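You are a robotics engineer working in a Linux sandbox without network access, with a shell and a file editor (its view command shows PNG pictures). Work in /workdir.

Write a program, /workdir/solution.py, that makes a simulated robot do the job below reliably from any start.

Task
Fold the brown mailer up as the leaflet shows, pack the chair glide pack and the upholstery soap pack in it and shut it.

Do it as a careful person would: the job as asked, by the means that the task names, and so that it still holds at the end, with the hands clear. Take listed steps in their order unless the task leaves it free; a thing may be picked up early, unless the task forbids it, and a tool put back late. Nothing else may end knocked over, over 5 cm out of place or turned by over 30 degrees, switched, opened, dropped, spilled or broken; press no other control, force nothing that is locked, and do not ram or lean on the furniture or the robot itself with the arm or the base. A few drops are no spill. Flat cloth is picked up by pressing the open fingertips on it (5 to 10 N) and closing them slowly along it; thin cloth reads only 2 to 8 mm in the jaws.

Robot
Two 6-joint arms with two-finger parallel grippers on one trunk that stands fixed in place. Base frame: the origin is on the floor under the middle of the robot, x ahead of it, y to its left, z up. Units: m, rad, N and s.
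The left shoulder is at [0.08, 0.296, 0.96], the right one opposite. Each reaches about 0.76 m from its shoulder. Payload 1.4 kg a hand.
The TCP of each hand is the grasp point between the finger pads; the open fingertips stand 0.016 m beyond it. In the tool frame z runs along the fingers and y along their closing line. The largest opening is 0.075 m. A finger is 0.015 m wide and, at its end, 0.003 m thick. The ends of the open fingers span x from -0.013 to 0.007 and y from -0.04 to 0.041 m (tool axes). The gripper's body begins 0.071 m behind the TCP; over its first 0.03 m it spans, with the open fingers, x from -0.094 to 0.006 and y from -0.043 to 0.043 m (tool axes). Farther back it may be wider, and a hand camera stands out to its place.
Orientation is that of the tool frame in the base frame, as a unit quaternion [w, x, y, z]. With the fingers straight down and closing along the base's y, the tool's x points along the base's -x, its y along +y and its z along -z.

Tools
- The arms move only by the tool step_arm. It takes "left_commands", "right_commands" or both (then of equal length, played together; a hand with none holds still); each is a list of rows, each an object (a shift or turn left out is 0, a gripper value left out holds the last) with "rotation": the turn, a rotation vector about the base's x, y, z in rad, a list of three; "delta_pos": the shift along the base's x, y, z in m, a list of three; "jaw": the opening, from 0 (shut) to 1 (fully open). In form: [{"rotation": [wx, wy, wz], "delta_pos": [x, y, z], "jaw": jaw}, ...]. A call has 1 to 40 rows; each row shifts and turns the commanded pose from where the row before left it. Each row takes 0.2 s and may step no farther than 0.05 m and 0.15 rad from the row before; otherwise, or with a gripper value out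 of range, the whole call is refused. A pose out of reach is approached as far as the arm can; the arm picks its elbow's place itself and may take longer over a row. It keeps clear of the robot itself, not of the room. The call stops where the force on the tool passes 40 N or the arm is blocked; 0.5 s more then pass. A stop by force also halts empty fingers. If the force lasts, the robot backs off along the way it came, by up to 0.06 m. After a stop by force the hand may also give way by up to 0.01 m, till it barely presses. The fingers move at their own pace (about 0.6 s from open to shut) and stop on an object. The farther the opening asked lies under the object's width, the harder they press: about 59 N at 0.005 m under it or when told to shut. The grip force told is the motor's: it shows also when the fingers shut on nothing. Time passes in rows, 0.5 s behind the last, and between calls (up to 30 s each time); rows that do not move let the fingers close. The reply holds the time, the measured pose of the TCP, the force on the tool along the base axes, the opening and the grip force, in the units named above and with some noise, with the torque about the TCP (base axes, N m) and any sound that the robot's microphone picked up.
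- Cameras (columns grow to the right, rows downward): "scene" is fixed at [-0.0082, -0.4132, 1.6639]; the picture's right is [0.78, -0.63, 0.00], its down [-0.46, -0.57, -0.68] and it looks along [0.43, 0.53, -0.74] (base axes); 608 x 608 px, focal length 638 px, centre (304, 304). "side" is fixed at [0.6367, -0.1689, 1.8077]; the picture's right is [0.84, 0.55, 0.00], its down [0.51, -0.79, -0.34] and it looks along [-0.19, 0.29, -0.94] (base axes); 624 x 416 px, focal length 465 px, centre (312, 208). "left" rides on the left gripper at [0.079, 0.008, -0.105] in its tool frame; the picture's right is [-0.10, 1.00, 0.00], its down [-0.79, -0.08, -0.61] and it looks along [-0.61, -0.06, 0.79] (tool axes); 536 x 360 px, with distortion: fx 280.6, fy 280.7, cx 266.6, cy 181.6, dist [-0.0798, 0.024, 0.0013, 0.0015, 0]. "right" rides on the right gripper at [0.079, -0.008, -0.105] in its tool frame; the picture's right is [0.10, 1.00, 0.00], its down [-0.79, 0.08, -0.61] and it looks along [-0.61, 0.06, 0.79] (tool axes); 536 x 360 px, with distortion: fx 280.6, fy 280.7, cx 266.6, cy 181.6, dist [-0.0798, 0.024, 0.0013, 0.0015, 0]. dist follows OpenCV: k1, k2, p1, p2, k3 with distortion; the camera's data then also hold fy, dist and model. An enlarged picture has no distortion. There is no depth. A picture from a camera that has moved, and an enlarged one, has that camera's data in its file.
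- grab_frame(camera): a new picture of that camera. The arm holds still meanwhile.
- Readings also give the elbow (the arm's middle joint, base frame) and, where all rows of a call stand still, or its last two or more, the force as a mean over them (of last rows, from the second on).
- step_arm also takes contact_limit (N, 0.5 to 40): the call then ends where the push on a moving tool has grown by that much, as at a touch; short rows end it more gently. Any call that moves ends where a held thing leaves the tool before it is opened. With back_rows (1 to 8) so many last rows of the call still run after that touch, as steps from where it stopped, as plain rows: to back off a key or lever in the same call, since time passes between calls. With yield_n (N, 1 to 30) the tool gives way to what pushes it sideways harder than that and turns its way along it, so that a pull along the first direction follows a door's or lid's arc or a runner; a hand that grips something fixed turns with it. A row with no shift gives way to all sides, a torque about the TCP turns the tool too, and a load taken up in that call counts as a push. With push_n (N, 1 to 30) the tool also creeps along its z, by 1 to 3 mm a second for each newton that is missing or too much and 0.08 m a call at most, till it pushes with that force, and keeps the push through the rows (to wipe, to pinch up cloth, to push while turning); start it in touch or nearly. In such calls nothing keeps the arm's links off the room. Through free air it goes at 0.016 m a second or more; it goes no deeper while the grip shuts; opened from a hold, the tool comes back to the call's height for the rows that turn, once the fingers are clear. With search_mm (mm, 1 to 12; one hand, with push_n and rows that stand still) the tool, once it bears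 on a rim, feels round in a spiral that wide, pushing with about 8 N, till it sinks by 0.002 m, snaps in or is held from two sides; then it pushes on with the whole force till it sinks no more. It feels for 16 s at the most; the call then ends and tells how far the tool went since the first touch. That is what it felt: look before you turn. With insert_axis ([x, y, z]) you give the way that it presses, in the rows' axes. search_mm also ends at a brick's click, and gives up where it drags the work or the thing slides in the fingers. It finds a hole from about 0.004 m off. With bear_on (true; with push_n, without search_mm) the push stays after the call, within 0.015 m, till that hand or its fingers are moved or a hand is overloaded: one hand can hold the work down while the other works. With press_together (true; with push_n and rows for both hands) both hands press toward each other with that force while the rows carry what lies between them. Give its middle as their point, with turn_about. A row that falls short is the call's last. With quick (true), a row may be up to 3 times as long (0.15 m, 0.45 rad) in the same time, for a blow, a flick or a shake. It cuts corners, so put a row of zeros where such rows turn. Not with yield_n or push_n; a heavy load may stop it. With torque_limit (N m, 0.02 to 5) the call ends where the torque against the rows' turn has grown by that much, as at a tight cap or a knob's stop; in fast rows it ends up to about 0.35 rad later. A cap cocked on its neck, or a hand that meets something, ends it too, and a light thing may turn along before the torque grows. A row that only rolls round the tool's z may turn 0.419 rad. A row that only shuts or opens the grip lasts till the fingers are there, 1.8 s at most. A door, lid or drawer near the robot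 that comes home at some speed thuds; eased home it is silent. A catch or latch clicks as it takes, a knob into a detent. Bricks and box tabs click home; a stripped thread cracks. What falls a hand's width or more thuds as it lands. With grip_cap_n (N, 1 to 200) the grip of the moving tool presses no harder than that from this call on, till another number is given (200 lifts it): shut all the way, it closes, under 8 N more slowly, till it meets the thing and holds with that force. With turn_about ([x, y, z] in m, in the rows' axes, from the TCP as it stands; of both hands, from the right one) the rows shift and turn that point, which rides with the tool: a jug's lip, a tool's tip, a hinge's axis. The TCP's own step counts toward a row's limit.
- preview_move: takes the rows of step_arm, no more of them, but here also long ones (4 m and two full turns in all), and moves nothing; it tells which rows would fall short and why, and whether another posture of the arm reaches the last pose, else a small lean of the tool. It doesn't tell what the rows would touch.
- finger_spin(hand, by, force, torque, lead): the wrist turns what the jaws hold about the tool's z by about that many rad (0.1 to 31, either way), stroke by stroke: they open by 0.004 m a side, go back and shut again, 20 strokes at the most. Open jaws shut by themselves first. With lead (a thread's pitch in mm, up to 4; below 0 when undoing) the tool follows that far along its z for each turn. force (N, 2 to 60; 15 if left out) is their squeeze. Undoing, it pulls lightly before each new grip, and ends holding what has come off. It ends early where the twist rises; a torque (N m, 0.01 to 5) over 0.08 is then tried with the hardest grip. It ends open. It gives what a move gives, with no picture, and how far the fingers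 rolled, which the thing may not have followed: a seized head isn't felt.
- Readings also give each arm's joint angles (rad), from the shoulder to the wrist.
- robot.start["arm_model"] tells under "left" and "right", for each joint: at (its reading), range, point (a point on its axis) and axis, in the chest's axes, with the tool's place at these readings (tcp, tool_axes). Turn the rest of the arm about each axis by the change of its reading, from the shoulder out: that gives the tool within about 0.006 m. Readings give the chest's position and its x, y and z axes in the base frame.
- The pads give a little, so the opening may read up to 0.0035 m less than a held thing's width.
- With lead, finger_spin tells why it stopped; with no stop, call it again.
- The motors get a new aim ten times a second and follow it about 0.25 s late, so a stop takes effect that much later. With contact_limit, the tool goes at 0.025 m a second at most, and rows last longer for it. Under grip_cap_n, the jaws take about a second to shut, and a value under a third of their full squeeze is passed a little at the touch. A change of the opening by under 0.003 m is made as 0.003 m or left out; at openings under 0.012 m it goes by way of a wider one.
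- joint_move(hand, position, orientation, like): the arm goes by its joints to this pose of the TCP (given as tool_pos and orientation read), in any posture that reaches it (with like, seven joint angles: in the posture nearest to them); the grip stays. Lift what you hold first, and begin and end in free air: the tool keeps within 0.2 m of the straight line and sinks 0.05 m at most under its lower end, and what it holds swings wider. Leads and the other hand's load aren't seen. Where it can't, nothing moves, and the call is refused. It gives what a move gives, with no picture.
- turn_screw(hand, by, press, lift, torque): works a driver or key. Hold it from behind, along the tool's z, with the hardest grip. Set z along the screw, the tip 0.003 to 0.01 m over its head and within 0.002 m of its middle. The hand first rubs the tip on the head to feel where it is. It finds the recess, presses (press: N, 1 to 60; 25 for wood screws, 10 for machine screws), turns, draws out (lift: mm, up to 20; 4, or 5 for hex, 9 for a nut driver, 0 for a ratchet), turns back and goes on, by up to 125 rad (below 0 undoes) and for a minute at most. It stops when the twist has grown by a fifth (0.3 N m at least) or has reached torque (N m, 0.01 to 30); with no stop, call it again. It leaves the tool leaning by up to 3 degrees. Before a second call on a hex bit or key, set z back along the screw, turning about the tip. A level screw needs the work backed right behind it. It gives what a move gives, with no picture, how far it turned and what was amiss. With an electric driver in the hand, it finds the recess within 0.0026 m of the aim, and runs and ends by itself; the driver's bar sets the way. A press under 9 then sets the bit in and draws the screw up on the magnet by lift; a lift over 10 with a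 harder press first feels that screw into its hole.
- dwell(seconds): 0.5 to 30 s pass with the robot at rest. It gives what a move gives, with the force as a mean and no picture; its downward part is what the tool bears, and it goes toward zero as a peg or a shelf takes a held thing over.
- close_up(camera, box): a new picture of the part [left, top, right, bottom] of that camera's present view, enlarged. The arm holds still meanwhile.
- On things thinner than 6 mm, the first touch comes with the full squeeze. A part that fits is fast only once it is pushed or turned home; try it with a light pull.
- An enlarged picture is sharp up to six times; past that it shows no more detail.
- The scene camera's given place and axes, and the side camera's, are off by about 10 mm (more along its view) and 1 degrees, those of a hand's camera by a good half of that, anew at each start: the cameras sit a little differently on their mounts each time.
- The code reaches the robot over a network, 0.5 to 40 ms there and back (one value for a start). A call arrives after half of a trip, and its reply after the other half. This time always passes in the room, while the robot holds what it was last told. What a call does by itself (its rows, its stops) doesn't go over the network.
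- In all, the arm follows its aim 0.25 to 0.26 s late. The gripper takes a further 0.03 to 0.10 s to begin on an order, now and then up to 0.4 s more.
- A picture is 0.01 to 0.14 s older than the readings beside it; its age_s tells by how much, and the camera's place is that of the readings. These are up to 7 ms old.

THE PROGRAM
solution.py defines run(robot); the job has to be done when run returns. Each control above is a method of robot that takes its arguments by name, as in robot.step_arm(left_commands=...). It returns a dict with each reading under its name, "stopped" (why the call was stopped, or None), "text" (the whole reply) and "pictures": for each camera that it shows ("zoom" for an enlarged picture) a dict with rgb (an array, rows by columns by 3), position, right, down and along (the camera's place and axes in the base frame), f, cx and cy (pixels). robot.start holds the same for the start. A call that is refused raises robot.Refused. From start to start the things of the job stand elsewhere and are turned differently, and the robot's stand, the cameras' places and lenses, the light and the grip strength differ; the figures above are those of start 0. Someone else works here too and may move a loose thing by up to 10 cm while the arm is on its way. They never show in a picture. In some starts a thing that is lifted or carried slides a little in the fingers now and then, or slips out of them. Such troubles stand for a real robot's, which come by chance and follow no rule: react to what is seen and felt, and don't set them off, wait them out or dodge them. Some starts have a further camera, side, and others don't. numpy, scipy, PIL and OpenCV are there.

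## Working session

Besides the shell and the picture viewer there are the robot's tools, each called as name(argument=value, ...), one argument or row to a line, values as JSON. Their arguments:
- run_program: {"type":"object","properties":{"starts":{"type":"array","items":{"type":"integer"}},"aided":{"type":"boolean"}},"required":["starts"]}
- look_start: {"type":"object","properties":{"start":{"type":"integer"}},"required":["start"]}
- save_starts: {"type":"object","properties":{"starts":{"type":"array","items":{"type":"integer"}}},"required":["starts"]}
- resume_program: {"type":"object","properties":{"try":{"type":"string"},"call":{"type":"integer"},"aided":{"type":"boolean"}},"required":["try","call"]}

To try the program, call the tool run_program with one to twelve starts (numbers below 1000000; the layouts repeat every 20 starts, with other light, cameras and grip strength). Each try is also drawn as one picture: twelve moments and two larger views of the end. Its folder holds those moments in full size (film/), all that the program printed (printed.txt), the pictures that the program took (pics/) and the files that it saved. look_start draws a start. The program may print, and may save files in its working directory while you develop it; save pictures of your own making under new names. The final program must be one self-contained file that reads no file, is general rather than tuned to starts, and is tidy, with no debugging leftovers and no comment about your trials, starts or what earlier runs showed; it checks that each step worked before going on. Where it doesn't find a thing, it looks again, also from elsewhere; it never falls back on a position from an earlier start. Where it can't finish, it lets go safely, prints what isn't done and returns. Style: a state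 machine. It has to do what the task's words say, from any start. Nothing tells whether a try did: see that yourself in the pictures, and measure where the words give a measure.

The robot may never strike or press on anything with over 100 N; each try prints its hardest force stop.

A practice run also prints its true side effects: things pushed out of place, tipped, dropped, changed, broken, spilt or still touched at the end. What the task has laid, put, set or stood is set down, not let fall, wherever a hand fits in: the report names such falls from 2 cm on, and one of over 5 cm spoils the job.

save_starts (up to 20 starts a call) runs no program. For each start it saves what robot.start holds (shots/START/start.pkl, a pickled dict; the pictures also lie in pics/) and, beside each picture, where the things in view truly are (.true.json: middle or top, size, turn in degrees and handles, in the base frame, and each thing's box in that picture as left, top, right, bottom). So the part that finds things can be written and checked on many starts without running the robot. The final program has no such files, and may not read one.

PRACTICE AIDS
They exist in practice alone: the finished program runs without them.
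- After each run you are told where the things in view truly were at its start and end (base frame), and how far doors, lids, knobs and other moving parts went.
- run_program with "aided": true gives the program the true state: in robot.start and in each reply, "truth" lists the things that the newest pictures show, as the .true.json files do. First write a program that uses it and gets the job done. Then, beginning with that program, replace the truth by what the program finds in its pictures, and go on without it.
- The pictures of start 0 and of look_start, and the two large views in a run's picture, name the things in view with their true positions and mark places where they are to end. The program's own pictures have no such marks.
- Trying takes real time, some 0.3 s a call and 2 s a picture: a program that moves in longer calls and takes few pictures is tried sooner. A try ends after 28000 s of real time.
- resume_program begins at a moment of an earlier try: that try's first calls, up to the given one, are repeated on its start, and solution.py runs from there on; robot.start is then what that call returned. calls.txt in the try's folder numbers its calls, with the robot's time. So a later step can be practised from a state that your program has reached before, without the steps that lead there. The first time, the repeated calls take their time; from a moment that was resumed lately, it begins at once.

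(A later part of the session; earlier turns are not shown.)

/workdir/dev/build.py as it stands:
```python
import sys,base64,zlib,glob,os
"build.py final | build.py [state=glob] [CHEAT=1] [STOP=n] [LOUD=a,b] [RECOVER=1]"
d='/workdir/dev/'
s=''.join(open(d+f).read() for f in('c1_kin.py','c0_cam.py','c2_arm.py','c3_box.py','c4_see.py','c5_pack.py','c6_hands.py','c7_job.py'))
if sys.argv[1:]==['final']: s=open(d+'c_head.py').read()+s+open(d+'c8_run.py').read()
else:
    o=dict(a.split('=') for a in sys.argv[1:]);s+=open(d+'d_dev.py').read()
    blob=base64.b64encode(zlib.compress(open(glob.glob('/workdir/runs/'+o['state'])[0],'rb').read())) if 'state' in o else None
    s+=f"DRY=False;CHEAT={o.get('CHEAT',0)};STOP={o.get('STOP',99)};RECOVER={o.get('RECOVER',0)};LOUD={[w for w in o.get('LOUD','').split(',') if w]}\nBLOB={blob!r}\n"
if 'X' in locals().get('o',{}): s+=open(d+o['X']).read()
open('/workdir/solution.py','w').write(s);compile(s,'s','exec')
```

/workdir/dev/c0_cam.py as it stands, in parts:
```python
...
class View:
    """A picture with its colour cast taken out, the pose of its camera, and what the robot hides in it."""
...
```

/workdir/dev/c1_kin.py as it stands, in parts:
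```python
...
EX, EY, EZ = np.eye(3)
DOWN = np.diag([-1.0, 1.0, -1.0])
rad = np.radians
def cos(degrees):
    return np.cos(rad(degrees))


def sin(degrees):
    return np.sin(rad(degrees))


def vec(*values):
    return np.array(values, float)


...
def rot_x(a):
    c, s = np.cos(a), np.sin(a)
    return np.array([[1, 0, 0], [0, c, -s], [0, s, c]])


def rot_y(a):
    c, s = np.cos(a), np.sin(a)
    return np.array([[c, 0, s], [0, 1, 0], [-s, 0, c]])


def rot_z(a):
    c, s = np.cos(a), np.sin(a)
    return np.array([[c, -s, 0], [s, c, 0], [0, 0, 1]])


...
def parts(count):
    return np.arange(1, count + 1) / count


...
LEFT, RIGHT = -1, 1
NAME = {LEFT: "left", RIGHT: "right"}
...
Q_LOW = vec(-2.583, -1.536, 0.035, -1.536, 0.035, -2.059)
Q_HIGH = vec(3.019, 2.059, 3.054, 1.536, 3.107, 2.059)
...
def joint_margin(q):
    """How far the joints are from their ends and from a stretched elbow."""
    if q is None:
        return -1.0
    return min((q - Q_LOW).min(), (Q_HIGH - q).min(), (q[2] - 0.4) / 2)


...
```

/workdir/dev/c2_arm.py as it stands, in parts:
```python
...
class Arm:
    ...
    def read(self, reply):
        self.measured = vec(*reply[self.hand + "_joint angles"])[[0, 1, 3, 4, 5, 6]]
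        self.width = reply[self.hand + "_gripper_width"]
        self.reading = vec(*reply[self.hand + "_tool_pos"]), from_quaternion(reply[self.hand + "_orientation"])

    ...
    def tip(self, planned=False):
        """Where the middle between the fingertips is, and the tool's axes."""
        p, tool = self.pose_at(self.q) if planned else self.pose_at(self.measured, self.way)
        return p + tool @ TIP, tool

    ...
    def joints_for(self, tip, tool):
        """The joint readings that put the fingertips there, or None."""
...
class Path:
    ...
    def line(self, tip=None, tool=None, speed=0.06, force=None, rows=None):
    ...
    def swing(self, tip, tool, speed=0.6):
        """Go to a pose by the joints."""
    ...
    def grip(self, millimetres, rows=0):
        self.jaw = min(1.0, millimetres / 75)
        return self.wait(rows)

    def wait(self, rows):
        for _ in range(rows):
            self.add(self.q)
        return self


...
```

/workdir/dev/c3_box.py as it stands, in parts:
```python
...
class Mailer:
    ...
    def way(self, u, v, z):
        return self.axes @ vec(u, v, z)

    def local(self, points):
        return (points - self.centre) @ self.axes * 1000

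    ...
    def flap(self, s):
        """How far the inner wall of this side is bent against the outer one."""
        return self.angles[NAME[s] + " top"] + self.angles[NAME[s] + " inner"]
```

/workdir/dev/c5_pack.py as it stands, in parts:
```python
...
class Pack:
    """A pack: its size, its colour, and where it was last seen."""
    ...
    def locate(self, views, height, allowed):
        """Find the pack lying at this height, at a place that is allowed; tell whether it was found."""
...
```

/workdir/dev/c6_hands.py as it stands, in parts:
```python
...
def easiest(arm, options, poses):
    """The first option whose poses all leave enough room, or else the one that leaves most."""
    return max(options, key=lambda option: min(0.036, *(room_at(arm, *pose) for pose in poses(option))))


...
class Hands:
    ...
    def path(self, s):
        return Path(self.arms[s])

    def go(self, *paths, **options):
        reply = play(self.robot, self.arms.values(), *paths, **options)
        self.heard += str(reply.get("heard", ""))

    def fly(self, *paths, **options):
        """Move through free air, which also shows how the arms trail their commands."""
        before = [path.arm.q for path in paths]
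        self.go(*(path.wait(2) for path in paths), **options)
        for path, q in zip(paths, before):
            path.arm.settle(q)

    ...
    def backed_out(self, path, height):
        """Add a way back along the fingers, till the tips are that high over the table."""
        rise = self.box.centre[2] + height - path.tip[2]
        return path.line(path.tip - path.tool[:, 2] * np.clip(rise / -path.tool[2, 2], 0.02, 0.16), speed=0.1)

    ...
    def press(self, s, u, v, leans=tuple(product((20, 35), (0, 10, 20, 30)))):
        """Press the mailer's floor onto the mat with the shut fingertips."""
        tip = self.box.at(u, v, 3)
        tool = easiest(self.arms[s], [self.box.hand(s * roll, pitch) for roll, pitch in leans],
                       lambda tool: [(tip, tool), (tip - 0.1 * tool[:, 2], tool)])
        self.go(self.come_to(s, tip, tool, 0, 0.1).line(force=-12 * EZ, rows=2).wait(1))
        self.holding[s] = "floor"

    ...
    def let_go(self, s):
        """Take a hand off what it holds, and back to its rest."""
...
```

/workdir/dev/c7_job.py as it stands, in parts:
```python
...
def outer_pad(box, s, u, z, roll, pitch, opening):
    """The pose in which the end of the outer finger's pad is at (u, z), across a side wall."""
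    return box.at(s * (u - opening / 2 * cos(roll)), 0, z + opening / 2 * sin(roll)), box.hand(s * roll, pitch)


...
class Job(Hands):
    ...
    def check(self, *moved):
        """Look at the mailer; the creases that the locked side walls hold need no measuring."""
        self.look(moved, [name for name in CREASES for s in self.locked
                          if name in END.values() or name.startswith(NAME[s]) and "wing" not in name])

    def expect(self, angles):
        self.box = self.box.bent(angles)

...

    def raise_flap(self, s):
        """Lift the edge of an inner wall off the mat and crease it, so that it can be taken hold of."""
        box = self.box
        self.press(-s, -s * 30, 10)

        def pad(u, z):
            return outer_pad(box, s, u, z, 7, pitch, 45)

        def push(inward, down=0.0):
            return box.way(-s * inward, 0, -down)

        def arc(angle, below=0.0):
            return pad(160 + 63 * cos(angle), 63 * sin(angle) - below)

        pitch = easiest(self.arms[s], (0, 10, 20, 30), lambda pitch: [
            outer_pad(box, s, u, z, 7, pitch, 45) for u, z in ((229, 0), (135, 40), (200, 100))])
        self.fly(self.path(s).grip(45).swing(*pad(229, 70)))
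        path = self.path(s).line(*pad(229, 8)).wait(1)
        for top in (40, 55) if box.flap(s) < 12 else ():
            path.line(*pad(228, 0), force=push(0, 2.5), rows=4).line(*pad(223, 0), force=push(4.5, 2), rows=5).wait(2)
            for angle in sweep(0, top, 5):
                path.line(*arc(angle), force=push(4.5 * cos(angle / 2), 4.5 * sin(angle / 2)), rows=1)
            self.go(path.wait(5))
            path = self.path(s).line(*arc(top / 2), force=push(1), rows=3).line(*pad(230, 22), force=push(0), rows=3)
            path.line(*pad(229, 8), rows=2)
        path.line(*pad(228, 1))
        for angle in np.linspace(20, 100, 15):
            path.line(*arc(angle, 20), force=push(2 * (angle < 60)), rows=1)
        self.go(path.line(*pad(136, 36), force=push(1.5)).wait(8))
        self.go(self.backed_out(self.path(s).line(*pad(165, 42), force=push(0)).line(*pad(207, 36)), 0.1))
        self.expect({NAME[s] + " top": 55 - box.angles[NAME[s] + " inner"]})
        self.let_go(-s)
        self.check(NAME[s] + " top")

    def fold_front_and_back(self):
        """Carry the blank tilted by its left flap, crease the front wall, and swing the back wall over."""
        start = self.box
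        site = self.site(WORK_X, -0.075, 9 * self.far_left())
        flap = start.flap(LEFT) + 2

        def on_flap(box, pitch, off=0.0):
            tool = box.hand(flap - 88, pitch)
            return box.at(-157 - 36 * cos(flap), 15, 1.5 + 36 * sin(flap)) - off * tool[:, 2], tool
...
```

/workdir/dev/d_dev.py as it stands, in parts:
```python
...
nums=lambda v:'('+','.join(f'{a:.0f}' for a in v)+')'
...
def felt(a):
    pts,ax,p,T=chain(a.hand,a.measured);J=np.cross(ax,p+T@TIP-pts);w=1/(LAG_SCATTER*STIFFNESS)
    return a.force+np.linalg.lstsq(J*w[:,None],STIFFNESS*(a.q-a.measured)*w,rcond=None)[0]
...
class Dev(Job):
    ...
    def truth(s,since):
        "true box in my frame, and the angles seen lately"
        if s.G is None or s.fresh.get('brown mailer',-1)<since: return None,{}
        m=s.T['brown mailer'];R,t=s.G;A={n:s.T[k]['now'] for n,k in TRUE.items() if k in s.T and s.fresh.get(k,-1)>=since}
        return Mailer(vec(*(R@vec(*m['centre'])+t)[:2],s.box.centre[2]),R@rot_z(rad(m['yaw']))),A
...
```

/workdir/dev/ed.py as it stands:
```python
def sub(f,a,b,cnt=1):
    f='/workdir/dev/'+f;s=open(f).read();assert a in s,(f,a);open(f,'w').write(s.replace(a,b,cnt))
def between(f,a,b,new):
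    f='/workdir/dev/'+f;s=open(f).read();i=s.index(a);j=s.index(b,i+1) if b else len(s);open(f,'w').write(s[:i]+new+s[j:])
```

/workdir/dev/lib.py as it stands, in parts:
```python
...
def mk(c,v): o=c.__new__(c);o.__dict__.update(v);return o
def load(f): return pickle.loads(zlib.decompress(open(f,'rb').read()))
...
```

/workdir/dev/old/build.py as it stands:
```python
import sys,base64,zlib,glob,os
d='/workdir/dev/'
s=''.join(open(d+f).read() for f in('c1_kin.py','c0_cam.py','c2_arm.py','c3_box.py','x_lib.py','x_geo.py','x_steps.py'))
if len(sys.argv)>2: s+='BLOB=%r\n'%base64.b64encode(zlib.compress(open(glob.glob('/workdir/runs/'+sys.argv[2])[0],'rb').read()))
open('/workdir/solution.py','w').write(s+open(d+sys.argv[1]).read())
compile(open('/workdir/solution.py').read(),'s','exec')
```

resume_program(
  try="066_start10",
  call=61,
  aided=true,
)

```text
start 10: the program ran to its end; ended at 203 s after 20 calls; force stops 0; side effects: mailer is still touched; mailer right inner is still touched; picture: runs/081_start10/film.png
truly, at the start (base frame, m): brown mailer middle [0.357, 0.26, 0.741], turned -91.0 degrees; chair glide pack middle [0.608, -0.143, 0.749], turned 125.0 degrees; brown mailer inside top [0.361, 0.26, 0.743], turned -91.0 degrees; upholstery soap pack middle [0.599, -0.032, 0.749], turned 128.0 degrees; brown mailer left outer wall middle [0.358, 0.385, 0.741], turned to -0.0 degrees (shut 90.0, open 0.0); brown mailer left front ear middle [0.271, 0.376, 0.741], turned to -0.0 degrees (shut 90.0, open 0.0); brown mailer left wall top middle [0.358, 0.42, 0.741], turned to 0.0 degrees (shut 90.0, open 0.0); brown mailer front wall middle [0.269, 0.261, 0.741], turned to 0.0 degrees (shut 90.0, open 0.0); brown mailer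 left back ear middle [0.444, 0.374, 0.741], turned to 0.0 degrees (shut 90.0, open 0.0); brown mailer back wall middle [0.445, 0.259, 0.741], turned to -0.0 degrees (shut 90.0, open 0.0); brown mailer left inner wall middle [0.359, 0.454, 0.741], turned to 0.0 degrees (shut 90.0, open 0.0); brown mailer left lid wing middle [0.532, 0.363, 0.741], turned to 0.0 degrees (shut 90.0, open 0.0); brown mailer right outer wall middle [0.355, 0.135, 0.741], turned to -0.0 degrees (shut 90.0, open 0.0); brown mailer lid middle [0.531, 0.258, 0.741], turned to -0.0 degrees (shut 90.0, open 0.0); brown mailer right front ear middle [0.269, 0.146, 0.741], turned to -0.0 degrees (shut 90.0, open 0.0); brown mailer right back ear middle [0.442, 0.144, 0.741], turned to 0.0 degrees (shut 90.0, open 0.0)
truly, at the end (base frame, m): brown mailer middle [0.397, 0.278, 0.741], turned -92.0 degrees; chair glide pack middle [0.608, -0.143, 0.749], turned 125.0 degrees; brown mailer inside top [0.401, 0.278, 0.743], turned -92.0 degrees; upholstery soap pack middle [0.599, -0.032, 0.749], turned 128.0 degrees; brown mailer right inner wall middle [0.391, 0.1, 0.772], turned to 13.2 degrees (shut 90.0, open 0.0); brown mailer right wall top middle [0.391, 0.119, 0.744], turned to 44.3 degrees (shut 90.0, open 0.0); brown mailer right outer wall middle [0.392, 0.153, 0.741], turned to -0.0 degrees (shut 90.0, open 0.0); brown mailer left outer wall middle [0.402, 0.403, 0.741], turned to 0.0 degrees (shut 90.0, open 0.0); brown mailer back wall middle [0.485, 0.275, 0.741], turned to 0.0 degrees (shut 90.0, open 0.0); brown mailer front wall middle [0.309, 0.281, 0.742], turned to 0.0 degrees (shut 90.0, open 0.0); brown mailer left back ear middle [0.488, 0.39, 0.742], turned to 0.0 degrees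 (shut 90.0, open 0.0); brown mailer right front ear middle [0.306, 0.166, 0.742], turned to 0.0 degrees (shut 90.0, open 0.0); brown mailer left front ear middle [0.315, 0.396, 0.742], turned to 0.0 degrees (shut 90.0, open 0.0); brown mailer left wall top middle [0.403, 0.438, 0.742], turned to 0.1 degrees (shut 90.0, open 0.0); brown mailer right back ear middle [0.479, 0.16, 0.742], turned to 0.0 degrees (shut 90.0, open 0.0); brown mailer left inner wall middle [0.404, 0.472, 0.742], turned to -0.0 degrees (shut 90.0, open 0.0)
truly, parts that move: brown mailer left outer wall turns from 90 (shut) to 0 (open) degrees: -0 at the start, -0 to -0 on the way, 0 at the end; brown mailer left front ear turns from 90 (shut) to 0 (open) degrees: -0 at the start, -0 to -0 on the way, 0 at the end; brown mailer left wall top turns from 90 (shut) to 0 (open) degrees: 0 at the start, 0 to 0.1 on the way, 0.1 at the end; brown mailer front wall turns from 90 (shut) to 0 (open) degrees: 0 at the start, 0 to 0 on the way, 0 at the end; brown mailer left back ear turns from 90 (shut) to 0 (open) degrees: 0 at the start, 0 to 0 on the way, 0 at the end; brown mailer back wall turns from 90 (shut) to 0 (open) degrees: -0 at the start, -0 to -0 on the way, 0 at the end; brown mailer left inner wall turns from 90 (shut) to 0 (open) degrees: 0 at the start, 0 to 0 on the way, -0 at the end; brown mailer left lid wing turns from 90 (shut) to 0 (open) degrees: 0 at the start, 0 to 0 on the way, 0 at the end
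0 (201,-3,6) d (0,-3,3) f [-5.1  0.2 -3.8] [0.0, 0.3, -0.0]
36 (196,-2,33) d (8,-2,-7) f [-4.5 -0.5 -0.2] [5.0, 7.3, 6.8]
38 (194,-3,37) d (7,-3,-5) f [-5.  -0.1 -0.8] [5.6, 8.6, 8.2]
40 (194,-3,36) d (9,-3,-7) f [-4.8 -0.2 -0.5] [5.5, 8.7, 8.2]
42 (193,-4,39) d (8,-4,-6) f [-4.8 -0.2 -0.9] [5.7, 9.5, 9.0]
44 (193,-3,40) d (10,-3,-6) f [-4.9 -0.3 -1.1] [5.8, 10.1, 9.6]
46 (193,-3,41) d (11,-3,-7) f [-4.8 -0.5 -1.1] [5.8, 10.4, 10.0]
48 (192,-3,42) d (12,-3,-7) f [-5.3 -0.1 -1.1] [5.8, 11.6, 11.1]
50 (191,-3,45) d (12,-3,-6) f [-5.2 -0.1 -1.4] [5.8, 12.3, 11.8]
52 (190,-4,45) d (14,-4,-8) f [-5.2 -0.1 -1.5] [5.8, 12.8, 12.4]
54 (190,-3,46) d (15,-3,-8) f [-5.1 -0.2 -1.8] [5.8, 13.3, 12.8]
56 (189,-4,47) d (16,-4,-8) f [-5.  -0.3 -2. ] [5.8, 14.0, 13.5]
58 (186,-3,50) d (15,-3,-6) f [-5.6 -0.  -2.4] [5.8, 15.7, 14.7]
60 (186,-4,50) d (17,-4,-7) f [-5.5 -0.2 -2.5] [5.5, 16.7, 14.7]
62 (181,-4,53) d (14,-4,-6) f [-5.2 -0.3 -2.7] [1.1, 29.1, 14.9]
64 (176,-3,56) d (10,-3,-3) f [-5.  -0.4 -3. ] [-0.0, 37.9, 14.6]
66 (171,-3,57) d (7,-3,-3) f [-4.5 -0.6 -2.8] [-0.0, 44.1, 13.1]
```

```bash
cd /workdir/dev; cat > x1.py <<'E'
def experiment(j):
    j.state='x';s=RIGHT;box=j.box
    j.press(-s,-s*30,10)
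    pad=lambda u,z:outer_pad(box,s,u,z,7,pitch,45)
    push=lambda i,d=0.:box.way(-s*i,0,-d)
    pitch = easiest(j.arms[s], (0, 10, 20, 30), lambda pitch: [outer_pad(box, s, u, z, 7, pitch, 45) for u, z in ((229, 0), (135, 40), (200, 100))])
    def show(n):
        t,A=j.truth(-1);r=j.arms[s];print(n,nums(box.local(r.tip()[0])),'d',nums(box.axes.T@(r.tip()[0]-r.tip(True)[0])*1e3),'f',(box.axes.T@felt(r)).round(1),[A.get(NAME[s]+' '+n) for n in('outer','top','inner')])
    j.fly(j.path(s).grip(45).swing(*pad(229,70)))
    p=j.path(s).line(*pad(229,8)).wait(1).line(*pad(228,0),force=push(0,2.5),rows=4).line(*pad(223,0),force=push(4.5,2),rows=5).wait(2)
    j.go(p.line(*pad(221,20),force=push(4.2,0),rows=3).line(*pad(213,48),force=push(3.8,0.3),rows=5).wait(1));show(0)
    for k,f in enumerate(parts(8)):
        j.go(j.path(s).line(*pad(213-18*f,48+5*f),force=push(3.8+3*f,.3+1.5*f),rows=1));show(k)
    j.go(j.path(s).line(*pad(170,45),force=push(2,0),rows=4));show('a')
    j.go(j.path(s).line(*pad(136,36),force=push(1.5)).wait(8));show('b')
    j.go(j.backed_out(j.path(s).line(*pad(165, 42), force=push(0)).line(*pad(207, 36)), 0.1));show('c')
E
python3 build.py state='066*/61.state' X=x1.py
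```

```text
(no output)
```

resume_program(
  try="066_start10",
  call=61,
  aided=true,
)

```text
start 10: the program ran to its end; ended at 205 s after 15 calls; force stops 0; side effects: mailer is still touched; picture: runs/082_start10/film.png
truly, at the start (base frame, m): brown mailer middle [0.357, 0.26, 0.741], turned -91.0 degrees; chair glide pack middle [0.608, -0.143, 0.749], turned 125.0 degrees; brown mailer inside top [0.361, 0.26, 0.743], turned -91.0 degrees; upholstery soap pack middle [0.599, -0.032, 0.749], turned 128.0 degrees; brown mailer left outer wall middle [0.358, 0.385, 0.741], turned to -0.0 degrees (shut 90.0, open 0.0); brown mailer left front ear middle [0.271, 0.376, 0.741], turned to -0.0 degrees (shut 90.0, open 0.0); brown mailer left wall top middle [0.358, 0.42, 0.741], turned to 0.0 degrees (shut 90.0, open 0.0); brown mailer front wall middle [0.269, 0.261, 0.741], turned to 0.0 degrees (shut 90.0, open 0.0); brown mailer left back ear middle [0.444, 0.374, 0.741], turned to 0.0 degrees (shut 90.0, open 0.0); brown mailer back wall middle [0.445, 0.259, 0.741], turned to -0.0 degrees (shut 90.0, open 0.0); brown mailer left inner wall middle [0.359, 0.454, 0.741], turned to 0.0 degrees (shut 90.0, open 0.0); brown mailer left lid wing middle [0.532, 0.363, 0.741], turned to 0.0 degrees (shut 90.0, open 0.0); brown mailer right outer wall middle [0.355, 0.135, 0.741], turned to -0.0 degrees (shut 90.0, open 0.0); brown mailer lid middle [0.531, 0.258, 0.741], turned to -0.0 degrees (shut 90.0, open 0.0); brown mailer right front ear middle [0.269, 0.146, 0.741], turned to -0.0 degrees (shut 90.0, open 0.0); brown mailer right back ear middle [0.442, 0.144, 0.741], turned to 0.0 degrees (shut 90.0, open 0.0)
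truly, at the end (base frame, m): brown mailer middle [0.397, 0.278, 0.741], turned -92.0 degrees; chair glide pack middle [0.608, -0.143, 0.749], turned 125.0 degrees; brown mailer inside top [0.401, 0.278, 0.743], turned -92.0 degrees; upholstery soap pack middle [0.599, -0.032, 0.749], turned 128.0 degrees; brown mailer right inner wall middle [0.391, 0.106, 0.777], turned to 5.1 degrees (shut 90.0, open 0.0); brown mailer left outer wall middle [0.401, 0.403, 0.741], turned to 0.0 degrees (shut 90.0, open 0.0); brown mailer back wall middle [0.485, 0.275, 0.741], turned to 0.0 degrees (shut 90.0, open 0.0); brown mailer front wall middle [0.309, 0.281, 0.742], turned to 0.0 degrees (shut 90.0, open 0.0); brown mailer left back ear middle [0.488, 0.39, 0.742], turned to 0.0 degrees (shut 90.0, open 0.0); brown mailer right wall top middle [0.391, 0.12, 0.746], turned to 60.1 degrees (shut 90.0, open 0.0); brown mailer left front ear middle [0.315, 0.396, 0.742], turned to 0.0 degrees (shut 90.0, open 0.0); brown mailer left wall top middle [0.403, 0.438, 0.742], turned to 0.1 degrees (shut 90.0, open 0.0); brown mailer right outer wall middle [0.393, 0.153, 0.742], turned to 0.9 degrees (shut 90.0, open 0.0); brown mailer right front ear middle [0.306, 0.166, 0.742], turned to 0.0 degrees (shut 90.0, open 0.0); brown mailer left inner wall middle [0.404, 0.472, 0.742], turned to -0.0 degrees (shut 90.0, open 0.0); brown mailer right back ear middle [0.479, 0.16, 0.742], turned to 0.0 degrees (shut 90.0, open 0.0)
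truly, parts that move: brown mailer left outer wall turns from 90 (shut) to 0 (open) degrees: -0 at the start, -0 to -0 on the way, 0 at the end; brown mailer left front ear turns from 90 (shut) to 0 (open) degrees: -0 at the start, -0 to -0 on the way, 0 at the end; brown mailer left wall top turns from 90 (shut) to 0 (open) degrees: 0 at the start, 0 to 0.1 on the way, 0.1 at the end; brown mailer front wall turns from 90 (shut) to 0 (open) degrees: 0 at the start, 0 to 0 on the way, 0 at the end; brown mailer left back ear turns from 90 (shut) to 0 (open) degrees: 0 at the start, 0 to 0 on the way, 0 at the end; brown mailer back wall turns from 90 (shut) to 0 (open) degrees: -0 at the start, -0 to -0 on the way, 0 at the end; brown mailer left inner wall turns from 90 (shut) to 0 (open) degrees: 0 at the start, 0 to 0 on the way, -0 at the end; brown mailer left lid wing turns from 90 (shut) to 0 (open) degrees: 0 at the start, 0 to 0 on the way, 0 at the end
0 (192,-2,49) d (1,-2,-2) f [-3.8 -0.1 -0.4] [9.7, 9.9, 9.2]
0 (189,-3,52) d (1,-3,1) f [-4.5  0.1 -1.4] [9.9, 11.4, 10.7]
1 (189,-3,52) d (3,-3,-0) f [-5.1  0.1 -1.2] [9.3, 12.0, 11.4]
2 (187,-3,53) d (3,-3,0) f [-5.6  0.3 -1.6] [8.0, 13.9, 13.4]
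3 (186,-4,53) d (4,-4,0) f [-6.   0.3 -2. ] [6.5, 16.7, 14.9]
4 (176,-3,57) d (-3,-3,3) f [-6.   0.1 -2.3] [1.5, 32.6, 17.7]
5 (160,-3,63) d (-17,-3,8) f [-4.5  0.1 -2.2] [1.3, 49.1, 16.9]
6 (148,-3,66) d (-27,-3,11) f [-3.7  0.2 -1.8] [0.0, 62.2, 16.9]
7 (146,-1,65) d (-27,-1,10) f [-3.4 -0.3 -1.4] [5.4, 60.9, 13.6]
a (143,2,52) d (-5,2,4) f [-1.  -0.4 -1.1] [4.0, 64.0, 12.5]
b (113,3,42) d (-1,3,3) f [-1.4 -0.4 -0.8] [2.0, 113.0, 12.7]
c (190,-19,103) d (-2,3,3) f [ 0.3 -0.3 -1. ] [0.9, 60.1, 5.1]
```

```bash
cd /workdir/dev; python3 - <<'E'
from ed import *
s=open('c7_job.py').read()
a=s.index('    def raise_flap');b=s.index('    def fold_front_and_back')
s=s[:a]+'''    def raise_flap(self, s):
        """Lift the edge of an inner wall off the mat and crease it, so that it can be taken hold of."""
        box = self.box
        self.press(-s, -s * 30, 10)

        def pad(u, z):
            return outer_pad(box, s, u, z, 7, pitch, 45)

        def push(inward, down=0.0):
            return box.way(-s * inward, 0, -down)

        pitch = easiest(self.arms[s], (0, 10, 20, 30), lambda pitch: [
            outer_pad(box, s, u, z, 7, pitch, 45) for u, z in ((229, 0), (135, 40), (200, 100))])
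        self.fly(self.path(s).grip(45).swing(*pad(229, 70)))
        path = self.path(s).line(*pad(229, 8)).wait(1)
        if box.flap(s) < 12:
            # Pushed inward at this height, the card gives way at the outer one of its two close creases.
            for u, z, inward, down, rows in ((228, 0, 0, 2.5, 4), (223, 0, 4.5, 2, 5), (223, 0, 4.5, 2, 2),
                                             (221, 20, 4.2, 0, 3), (213, 46, 4.2, 0.4, 5), (206, 54, 5.2, 1.3, 5),
                                             (198, 54, 7, 2.7, 10), (198, 54, 7, 2.7, 2), (170, 45, 2, 0, 4)):
                path.line(*pad(u, z), force=push(inward, down), rows=rows)
        else:
            path.line(*pad(228, 1))
            for angle in np.linspace(20, 100, 15):
                path.line(*pad(160 + 63 * cos(angle), 63 * sin(angle) - 20), force=push(2 * (angle < 60)), rows=1)
        self.go(path.line(*pad(136, 36), force=push(1.5)).wait(8))
        self.go(self.backed_out(self.path(s).line(*pad(165, 42), force=push(0)).line(*pad(207, 36)), 0.1))
        self.expect({NAME[s] + " top": 55 - box.angles[NAME[s] + " inner"]})
        self.let_go(-s)
        self.check(NAME[s] + " top")

'''+s[b:]
open('c7_job.py','w').write(s)
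E
python3 build.py state='066*/61.state' LOUD=pack,wing,tuck,shut
```

```text
(no output)
```

resume_program(
  try="066_start10",
  call=61,
  aided=true,
)

```text
start 10: the program ran to its end; ended at 802 s after 199 calls; force stops 0; side effects: none; picture: runs/083_start10/film.png
truly, at the start (base frame, m): brown mailer middle [0.357, 0.26, 0.741], turned -91.0 degrees; chair glide pack middle [0.608, -0.143, 0.749], turned 125.0 degrees; brown mailer inside top [0.361, 0.26, 0.743], turned -91.0 degrees; upholstery soap pack middle [0.599, -0.032, 0.749], turned 128.0 degrees; brown mailer left outer wall middle [0.358, 0.385, 0.741], turned to -0.0 degrees (shut 90.0, open 0.0); brown mailer left front ear middle [0.271, 0.376, 0.741], turned to -0.0 degrees (shut 90.0, open 0.0); brown mailer left wall top middle [0.358, 0.42, 0.741], turned to 0.0 degrees (shut 90.0, open 0.0); brown mailer front wall middle [0.269, 0.261, 0.741], turned to 0.0 degrees (shut 90.0, open 0.0); brown mailer left back ear middle [0.444, 0.374, 0.741], turned to 0.0 degrees (shut 90.0, open 0.0); brown mailer back wall middle [0.445, 0.259, 0.741], turned to -0.0 degrees (shut 90.0, open 0.0); brown mailer left inner wall middle [0.359, 0.454, 0.741], turned to 0.0 degrees (shut 90.0, open 0.0); brown mailer left lid wing middle [0.532, 0.363, 0.741], turned to 0.0 degrees (shut 90.0, open 0.0); brown mailer right outer wall middle [0.355, 0.135, 0.741], turned to -0.0 degrees (shut 90.0, open 0.0); brown mailer lid middle [0.531, 0.258, 0.741], turned to -0.0 degrees (shut 90.0, open 0.0); brown mailer right front ear middle [0.269, 0.146, 0.741], turned to -0.0 degrees (shut 90.0, open 0.0); brown mailer right back ear middle [0.442, 0.144, 0.741], turned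 to 0.0 degrees (shut 90.0, open 0.0)
truly, at the end (base frame, m): brown mailer middle [0.411, 0.185, 0.741], turned -63.0 degrees; chair glide pack middle [0.39, 0.219, 0.752], turned -154.0 degrees; brown mailer inside top [0.415, 0.187, 0.743], turned -63.0 degrees; upholstery soap pack middle [0.599, -0.032, 0.749], turned 128.0 degrees; brown mailer left lid wing middle [0.415, 0.305, 0.86], turned to 0.0 degrees (shut 90.0, open 0.0); brown mailer left wall top middle [0.37, 0.265, 0.805], turned to 82.7 degrees (shut 90.0, open 0.0); brown mailer left outer wall middle [0.369, 0.268, 0.773], turned to 89.6 degrees (shut 90.0, open 0.0); brown mailer left inner wall middle [0.372, 0.262, 0.774], turned to 96.6 degrees (shut 90.0, open 0.0); brown mailer right lid wing middle [0.511, 0.118, 0.86], turned to -0.2 degrees (shut 90.0, open 0.0); brown mailer right back ear middle [0.481, 0.119, 0.772], turned to 89.5 degrees (shut 90.0, open 0.0); brown mailer right wall top middle [0.453, 0.105, 0.805], turned to 80.4 degrees (shut 90.0, open 0.0); brown mailer right outer wall middle [0.454, 0.102, 0.773], turned to 89.6 degrees (shut 90.0, open 0.0); brown mailer tuck flap middle [0.464, 0.212, 0.942], turned to -0.0 degrees (shut 90.0, open 0.0); brown mailer lid middle [0.463, 0.211, 0.859], turned to -0.3 degrees (shut 90.0, open 0.0); brown mailer right inner wall middle [0.451, 0.108, 0.775], turned to 98.9 degrees (shut 90.0, open 0.0); brown mailer right front ear middle [0.425, 0.09, 0.772], turned to 89.5 degrees (shut 90.0, open 0.0)
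truly, parts that move: brown mailer left outer wall turns from 90 (shut) to 0 (open) degrees: -0 at the start, -1.6 to 90.2 on the way, 89.6 at the end; brown mailer left front ear turns from 90 (shut) to 0 (open) degrees: -0 at the start, -0 to 167.2 on the way, 89.5 at the end; brown mailer left wall top turns from 90 (shut) to 0 (open) degrees: 0 at the start, 0 to 154.5 on the way, 82.7 at the end; brown mailer front wall turns from 90 (shut) to 0 (open) degrees: 0 at the start, 0 to 90.1 on the way, 89.6 at the end; brown mailer left back ear turns from 90 (shut) to 0 (open) degrees: 0 at the start, -11.1 to 157.4 on the way, 89.5 at the end; brown mailer back wall turns from 90 (shut) to 0 (open) degrees: -0 at the start, -0.6 to 141.5 on the way, 89.5 at the end; brown mailer left inner wall turns from 90 (shut) to 0 (open) degrees: 0 at the start, 0 to 106.8 on the way, 96.6 at the end; brown mailer left lid wing turns from 90 (shut) to 0 (open) degrees: 0 at the start, 0 to 0 on the way, 0 at the end
)y-1.6 B=67 rt=59 ri=-1 li=-0 | err(1,-2)y-0.0 lt:52 li:11
  look32 359/401 moved(0,0)y0.6 lfe=103 | err(1,-1)y-0.4 rfe:1 lfe:100 lt:52 li:11
[9] fold the left flap call 148 t478
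  look33 366/399 moved(0,-1)y0.3 rt=52 ri=6 lt=77 li=30 | err(1,-2)y-0.1 rfe:1 rt:59 lt:93 li:11
[10] stand the back wall up for the left wall call 156 t511
  look34 314/359 moved(1,0)y-0.7 B=83 lt=62 li=45 | err(1,-1)y0.2 B:83 rfe:1 rt:59 ri:3 lt:93 li:11
[11] lock the left wall call 163 t532
  stop stopped in row 6 (left hand): the held thing left the tool; the commanded pose is now the 
  heard click, click
  look35 266/332 moved(2,2)y0.6  | err(1,0)y-0.2 rfe:1 rt:59 ri:2
[12] fold the right back ear call 179 t571
  look36 505/544 moved(-23,12)y0.1 rt=57 ri=2 | err(0,1)y-0.2 
  pinch 2.3 (-1,1,-1)
  look37 249/320 moved(-3,7)y1.7 rt=63 | err(-2,-1)y0.5 
  look38 313/365 moved(1,-1)y-0.5 rbe=104 rw=-1 | err(-2,-0)y0.0 rw:-0 ri:2
[13] fold the right front ear call 199 t635
  look39 300/359 moved(-0,-0)y-0.2 rfe=105 | err(-2,-1)y0.8 rfe:101 ri:2
[14] fold the right flap call 207 t668
  look40 308/356 moved(1,0)y-0.4 rt=110 ri=-12 | err(-1,-0)y0.4 ri:3
[16] lock the right wall call 215 t699
  stop stopped in row 5 (right hand): the held thing left the tool; the commanded pose is now the
  heard click, click
  look41 203/250 moved(-5,3)y1.2  | err(-2,0)y0.6 
[17] pack the chair glide pack call 231 t739
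    l(-54,-61,32) d(-9,3,2) f(4,-1,-18) w2 F=90 B=90 rfe=90 rbe=90 ro=90 rt=80 ri=99 lfe=90 lbe=90 lo=90 lt=83 li=97
    l(-47,-55,34) d(-2,9,5) f(3,-2,-6) w2
    l(-71,-41,119) d(16,20,14) f(0,-2,-6) w32
    l(-173,20,147) d(10,15,12) f(1,-0,3) w0
    r(193,-17,134) d(-2,3,-1) f(1,-0,1) w0
  look44 328/403 moved(3,6)y1.4 T=1 | err(-1,2)y0.6 
    r(230,-104,189) d(1,1,-1) f(0,0,1) w75
    r(386,25,62) d(-1,-0,-3) f(-0,0,1) w75
    r(390,25,15) d(-2,-1,3) f(0,1,-1) w75
    r(389,25,13) d(-2,-1,1) f(0,0,-0) w50
    r(390,25,62) d(-2,-0,-5) f(-0,-1,1) w50
    r(-38,-3,86) d(-1,-3,-5) f(0,-0,1) w50
    r(-39,1,15) d(-2,-3,2) f(-1,1,-1) w50
    r(-41,1,16) d(-4,-3,3) f(-0,1,-1) w59
    r(-37,-6,100) d(-0,0,-0) f(0,-0,-0) w75
    r(196,-19,135) d(1,1,0) f(-0,0,0) w75
    r(194,-19,134) d(-1,1,-1) f(0,-0,1) w0
  look50 314/397 moved(1,1)y0.1  | err(0,2)y0.7 
[18] pack the upholstery soap pack call 255 t796
    r(227,-107,187) d(-0,-1,-3) f(0,0,1) w75
    r(277,69,68) d(-3,-0,-2) f(0,0,0) w75
pack the upholstery soap pack: the upholstery soap pack is out of reach
HALT
calls 260 t802 real 820
```

```bash
cd /workdir/dev; head -32 ../runs/083_start10/printed.txt | cut -c1-170; cat c5_pack.py; ls ../runs/083_start10
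```

```text
[3] raise the right flap call 61 t0
  look25 434/456 moved(-0,-1)y0.0 rt=66 ri=-4 | err(-0,-1)y0.0 rt:61 ri:3
[4] make room on the left call 73 t213
  look26 473/522 moved(-18,2)y-1.4  | err(-0,-1)y0.5 rt:60 ri:3
[4] make room on the left call 80 t230
  look27 466/526 moved(-6,3)y-1.3  | err(-1,-1)y0.5 rt:59 ri:3
[5] raise the left flap call 87 t248
  look28 473/528 moved(0,1)y-0.0 ri=-10 lt=67 li=-7 | err(1,-0)y0.5 rt:59 ri:3 lt:53 li:11
[6] fold the front and back walls call 99 t281
  pinch 1.9 (0,-1,1)
  look29 472/516 moved(-6,5)y1.0 F=29 B=81 rt=61 ri=-1 | err(-1,0)y0.4 lt:53 li:11
[7] fold the left back ear call 121 t377
  look30 463/524 moved(0,-0)y0.2 lbe=98 lw=1 | err(-0,-0)y-0.3 ri:3 lbe:94 lw:0 lt:53 li:11
[8] fold the left front ear call 133 t424
  pinch 2.3 (-13,8,18)
  look31 329/390 moved(-4,15)y-1.6 B=67 rt=59 ri=-1 li=-0 | err(1,-2)y-0.0 lt:52 li:11
  look32 359/401 moved(0,0)y0.6 lfe=103 | err(1,-1)y-0.4 rfe:1 lfe:100 lt:52 li:11
[9] fold the left flap call 148 t478
  look33 366/399 moved(0,-1)y0.3 rt=52 ri=6 lt=77 li=30 | err(1,-2)y-0.1 rfe:1 rt:59 lt:93 li:11
[10] stand the back wall up for the left wall call 156 t511
  look34 314/359 moved(1,0)y-0.7 B=83 lt=62 li=45 | err(1,-1)y0.2 B:83 rfe:1 rt:59 ri:3 lt:93 li:11
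[11] lock the left wall call 163 t532
  stop stopped in row 6 (left hand): the held thing left the tool; the commanded pose is now the 
  heard click, click
  look35 266/332 moved(2,2)y0.6  | err(1,0)y-0.2 rfe:1 rt:59 ri:2
[12] fold the right back ear call 179 t571
  look36 505/544 moved(-23,12)y0.1 rt=57 ri=2 | err(0,1)y-0.2 
  pinch 2.3 (-1,1,-1)
  look37 249/320 moved(-3,7)y1.7 rt=63 | err(-2,-1)y0.5 
  look38 313/365 moved(1,-1)y-0.5 rbe=104 rw=-1 | err(-2,-0)y0.0 rw:-0 ri:2
[13] fold the right front ear call 199 t635
  look39 300/359 moved(-0,-0)y-0.2 rfe=105 | err(-2,-1)y0.8 rfe:101 ri:2
# -------------------------------------------------------- finding the packs


class Pack:
    """A pack: its size, its colour, and where it was last seen."""

    def __init__(self, name, size, colour):
        self.name, self.size, self.colour = name, vec(*size), colour
        self.centre, self.axes = None, None
        self.packed = False

    def mask(self, view):
        red = view.warm - view.green
        if self.colour == "red":
            shade = (red > 0.3) & (np.abs(view.green) < 0.6 * red)
        else:
            shade = (view.green < -0.25) & (red > 0.08) & (view.warm < 0.05)
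        return cv2.morphologyEx(shade.astype(np.float32), cv2.MORPH_CLOSE, np.ones((5, 5)))

    def coloured_faces(self, view, centre, axes):
        """The faces that the camera sees; the white label on the top is left out."""
        faces = []
        for normal in range(3):
            for sign in (1, -1):
                face = np.insert(np.array([[-1.0, -1], [1, -1], [1, 1], [-1, 1]]), normal, sign, axis=1)
                if (normal, sign) == (2, 1):
                    face[:, 1] = np.minimum(face[:, 1], 0.1)
                face = centre + (face * self.size / 2) @ axes.T
                if (view.place - face[0]) @ axes[:, normal] * sign > 0:
                    faces.append(face)
        return faces

    def guesses(self, views, height):
        """Where the largest patch of the pack's colour lies in each view."""
        for view in views:
            count, _, stats, middles = cv2.connectedComponentsWithStats((self.mask(view) * view.free).astype(np.uint8))
            for k in np.argsort(-stats[1:count, 4])[:2] + 1:
                ray = view.rays(middles[k] + 0.5)
                depth = (height + self.size[2] / 2 - view.place[2]) / min(ray[2], -0.05)
                if 2e-4 < stats[k, 4] * (depth / view.f) ** 2 < 0.012:
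                    yield view.place + depth * ray

    def locate(self, views, height, allowed):
        """Find the pack lying at this height, at a place that is allowed; tell whether it was found."""
        evidence = [view.evidence(self.mask(view)) for view in views]

        def pose(values):
            return vec(values[0], values[1], height + self.size[2] / 2), rot_z(values[2])

        def score(values, seen=evidence):
            return sum(view.overlap(image, self.coloured_faces(view, *pose(values)))
                       for view, image in zip(views, seen))

        fits = []
        for guess in filter(allowed, self.guesses(views, height)):
            rough = [climb(score, (*guess[:2], yaw), (0.008, 0.008, 0.2), 1) for yaw in rad(np.arange(0, 360, 45))]
            fits += [climb(score, values, (0.004, 0.004, 0.1), 4)
                     for values, _ in sorted(rough, key=lambda fit: -fit[1])[:3]]
        if not fits:
            return False
        values, best = max(fits, key=lambda fit: fit[1])
        self.fit = best / max(score(values, [np.abs(image) for image in evidence]), 40)
        if self.fit > 0.5:
            self.centre, self.axes = pose(values)
        return self.fit > 0.5


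025.look
026.look
027.look
028.look
029.look
030.look
031.look
032.look
033.look
034.look
035.look
036.look
037.look
038.look
039.look
040.look
041.look
042.pk
043.pk
044.look
045.pk
046.pk
047.pk
048.pk
049.pk
050.look
051.pk
052.pk
121.state
133.state
148.state
156.state
163.state
179.state
199.state
207.state
215.state
231.state
255.state
73.state
80.state
87.state
99.state
calls.txt
film
film.png
pics
printed.txt
solution.py
```

View /workdir/runs/083_start10/film.png

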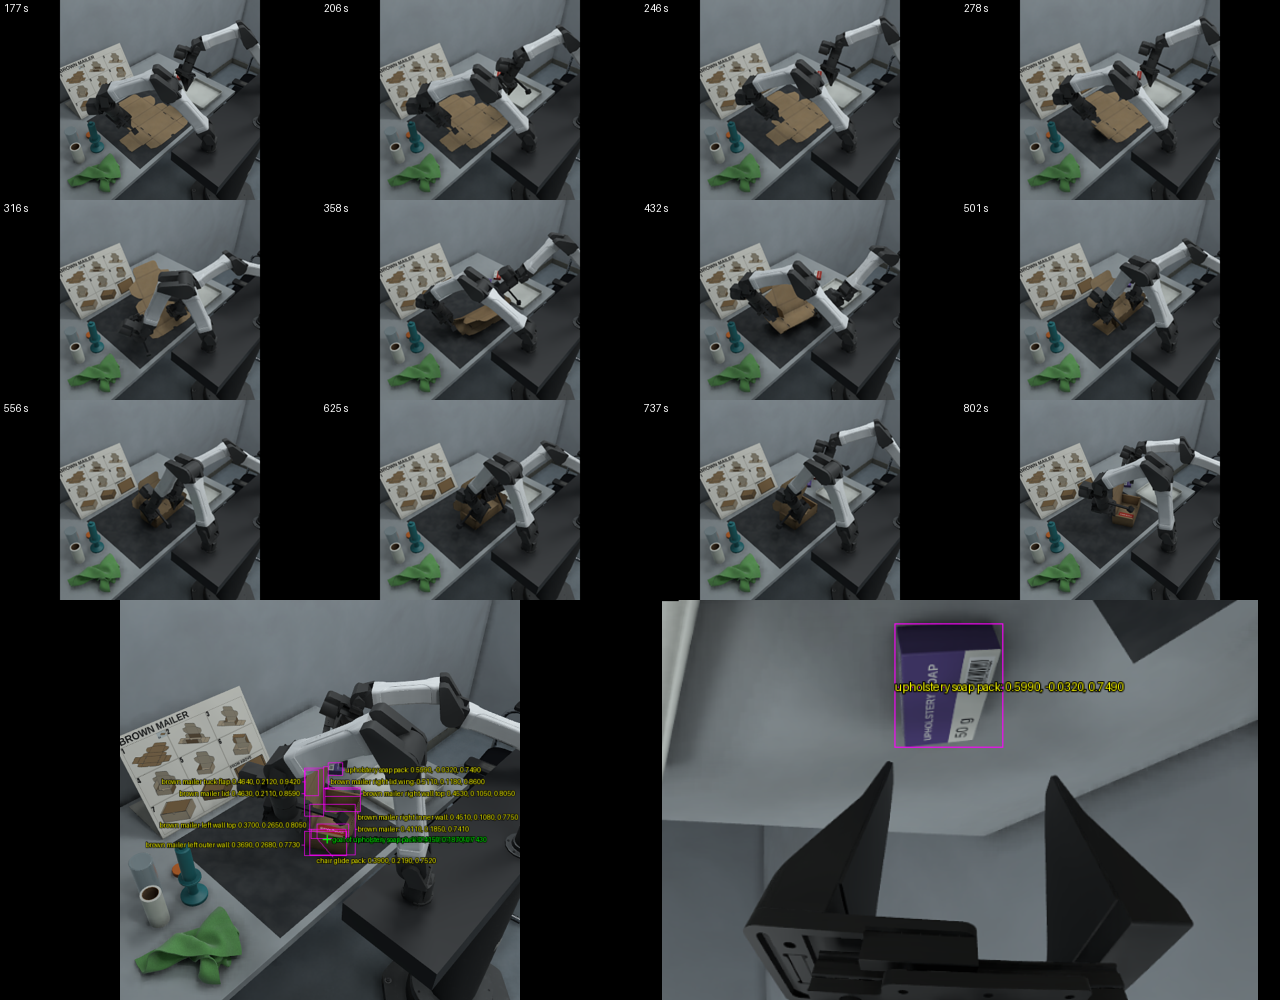

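```bash
cd /workdir/dev; sed -n 1,200p c1_kin.py | grep -n "Q_LOW\|Q_HIGH\|def joint_margin" -A3 | head -40; cat > t.py <<'E'
from lib import *
d=pickle.load(open('/workdir/runs/083_start10/255.state','rb'));arm=mk(Arm,d['arms'][RIGHT]);G=d['G']
for f in('051','052'):
    k=load(f'/workdir/runs/083_start10/{f}.pk');raw=k['raw'][0];v=View(*raw);p=Pack("s",(0.075,0.045,0.018),"purple");p.locate([v],k['box']['centre'][2],lambda p:True)
    t=k['T']['upholstery soap pack'];print(p.centre,np.degrees(np.arctan2(p.axes[1,0],p.axes[0,0])),p.fit,'true',G[0]@vec(*t['centre'])+G[1],t['yaw'])
for half in(0,np.pi):
  for lean in(-15,0,15,22,27,32,39):
    o=[]
    for across in(-25,-15,0,15,25):
        tool=p.axes@rot_z(half)@rot_x(rad(across))@rot_y(-rad(lean))@DOWN
        qs=[arm.joints_for(p.centre+h*EZ,tool) for h in(0,.05)]
        o.append('none      ' if any(q is None for q in qs) else '%5.2f j%d  '%(min(joint_margin(q) for q in qs),np.minimum(qs[0]-Q_LOW,Q_HIGH-qs[0]).argmin()))
    print(round(half),lean,*o)
E
python3 t.py
```

```text
86:Q_LOW = vec(-2.583, -1.536, 0.035, -1.536, 0.035, -2.059)
87:Q_HIGH = vec(3.019, 2.059, 3.054, 1.536, 3.107, 2.059)
88-Q_MIDDLE = vec(0, 0.8, HALF_PI, 0.6, HALF_PI, 0)
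89-WRIST_TO_TCP = vec(0.044, 0, 0.1663)
90-UPPER_ARM, FOREARM, WRIST_DROP = 0.264, vec(0.245, 0, 0.06), 0.074
--
134:def joint_margin(q):
135-    """How far the joints are from their ends and from a stretched elbow."""
136-    if q is None:
137-        return -1.0
138:    return min((q - Q_LOW).min(), (Q_HIGH - q).min(), (q[2] - 0.4) / 2)
139-
140-
141-def gravity_torques(hand, q):
[ 0.603 -0.03   0.75 ] -49.29718346348115 0.7774030354131535 true [ 0.6   -0.033  0.75 ] 128.0
[ 0.607 -0.034  0.75 ] -50.488725218203506 0.822840873141411 true [ 0.6   -0.033  0.75 ] 128.0
0 -15 none       none       none       none       none      
0 0 none       none       none       none        0.15 j2  
0 15 none       none       none       none        0.28 j5  
0 22 none       none       none       none        0.32 j5  
0 27 none       none       none       -0.04 j2    0.33 j5  
0 32 none       none       none        0.02 j2    0.34 j5  
0 39 none       none       none        0.05 j2    0.34 j5  
3 -15  0.32 j5   -0.04 j5   none       none       none      
3 0  0.30 j5   none       none       none       none      
3 15  0.21 j5   none       none       none       none      
3 22  0.11 j5   none       none       none       none      
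3 27 none       none       none       none       none      
3 32 none       none       none       none       none      
3 39 none       none       none       none       none      
```

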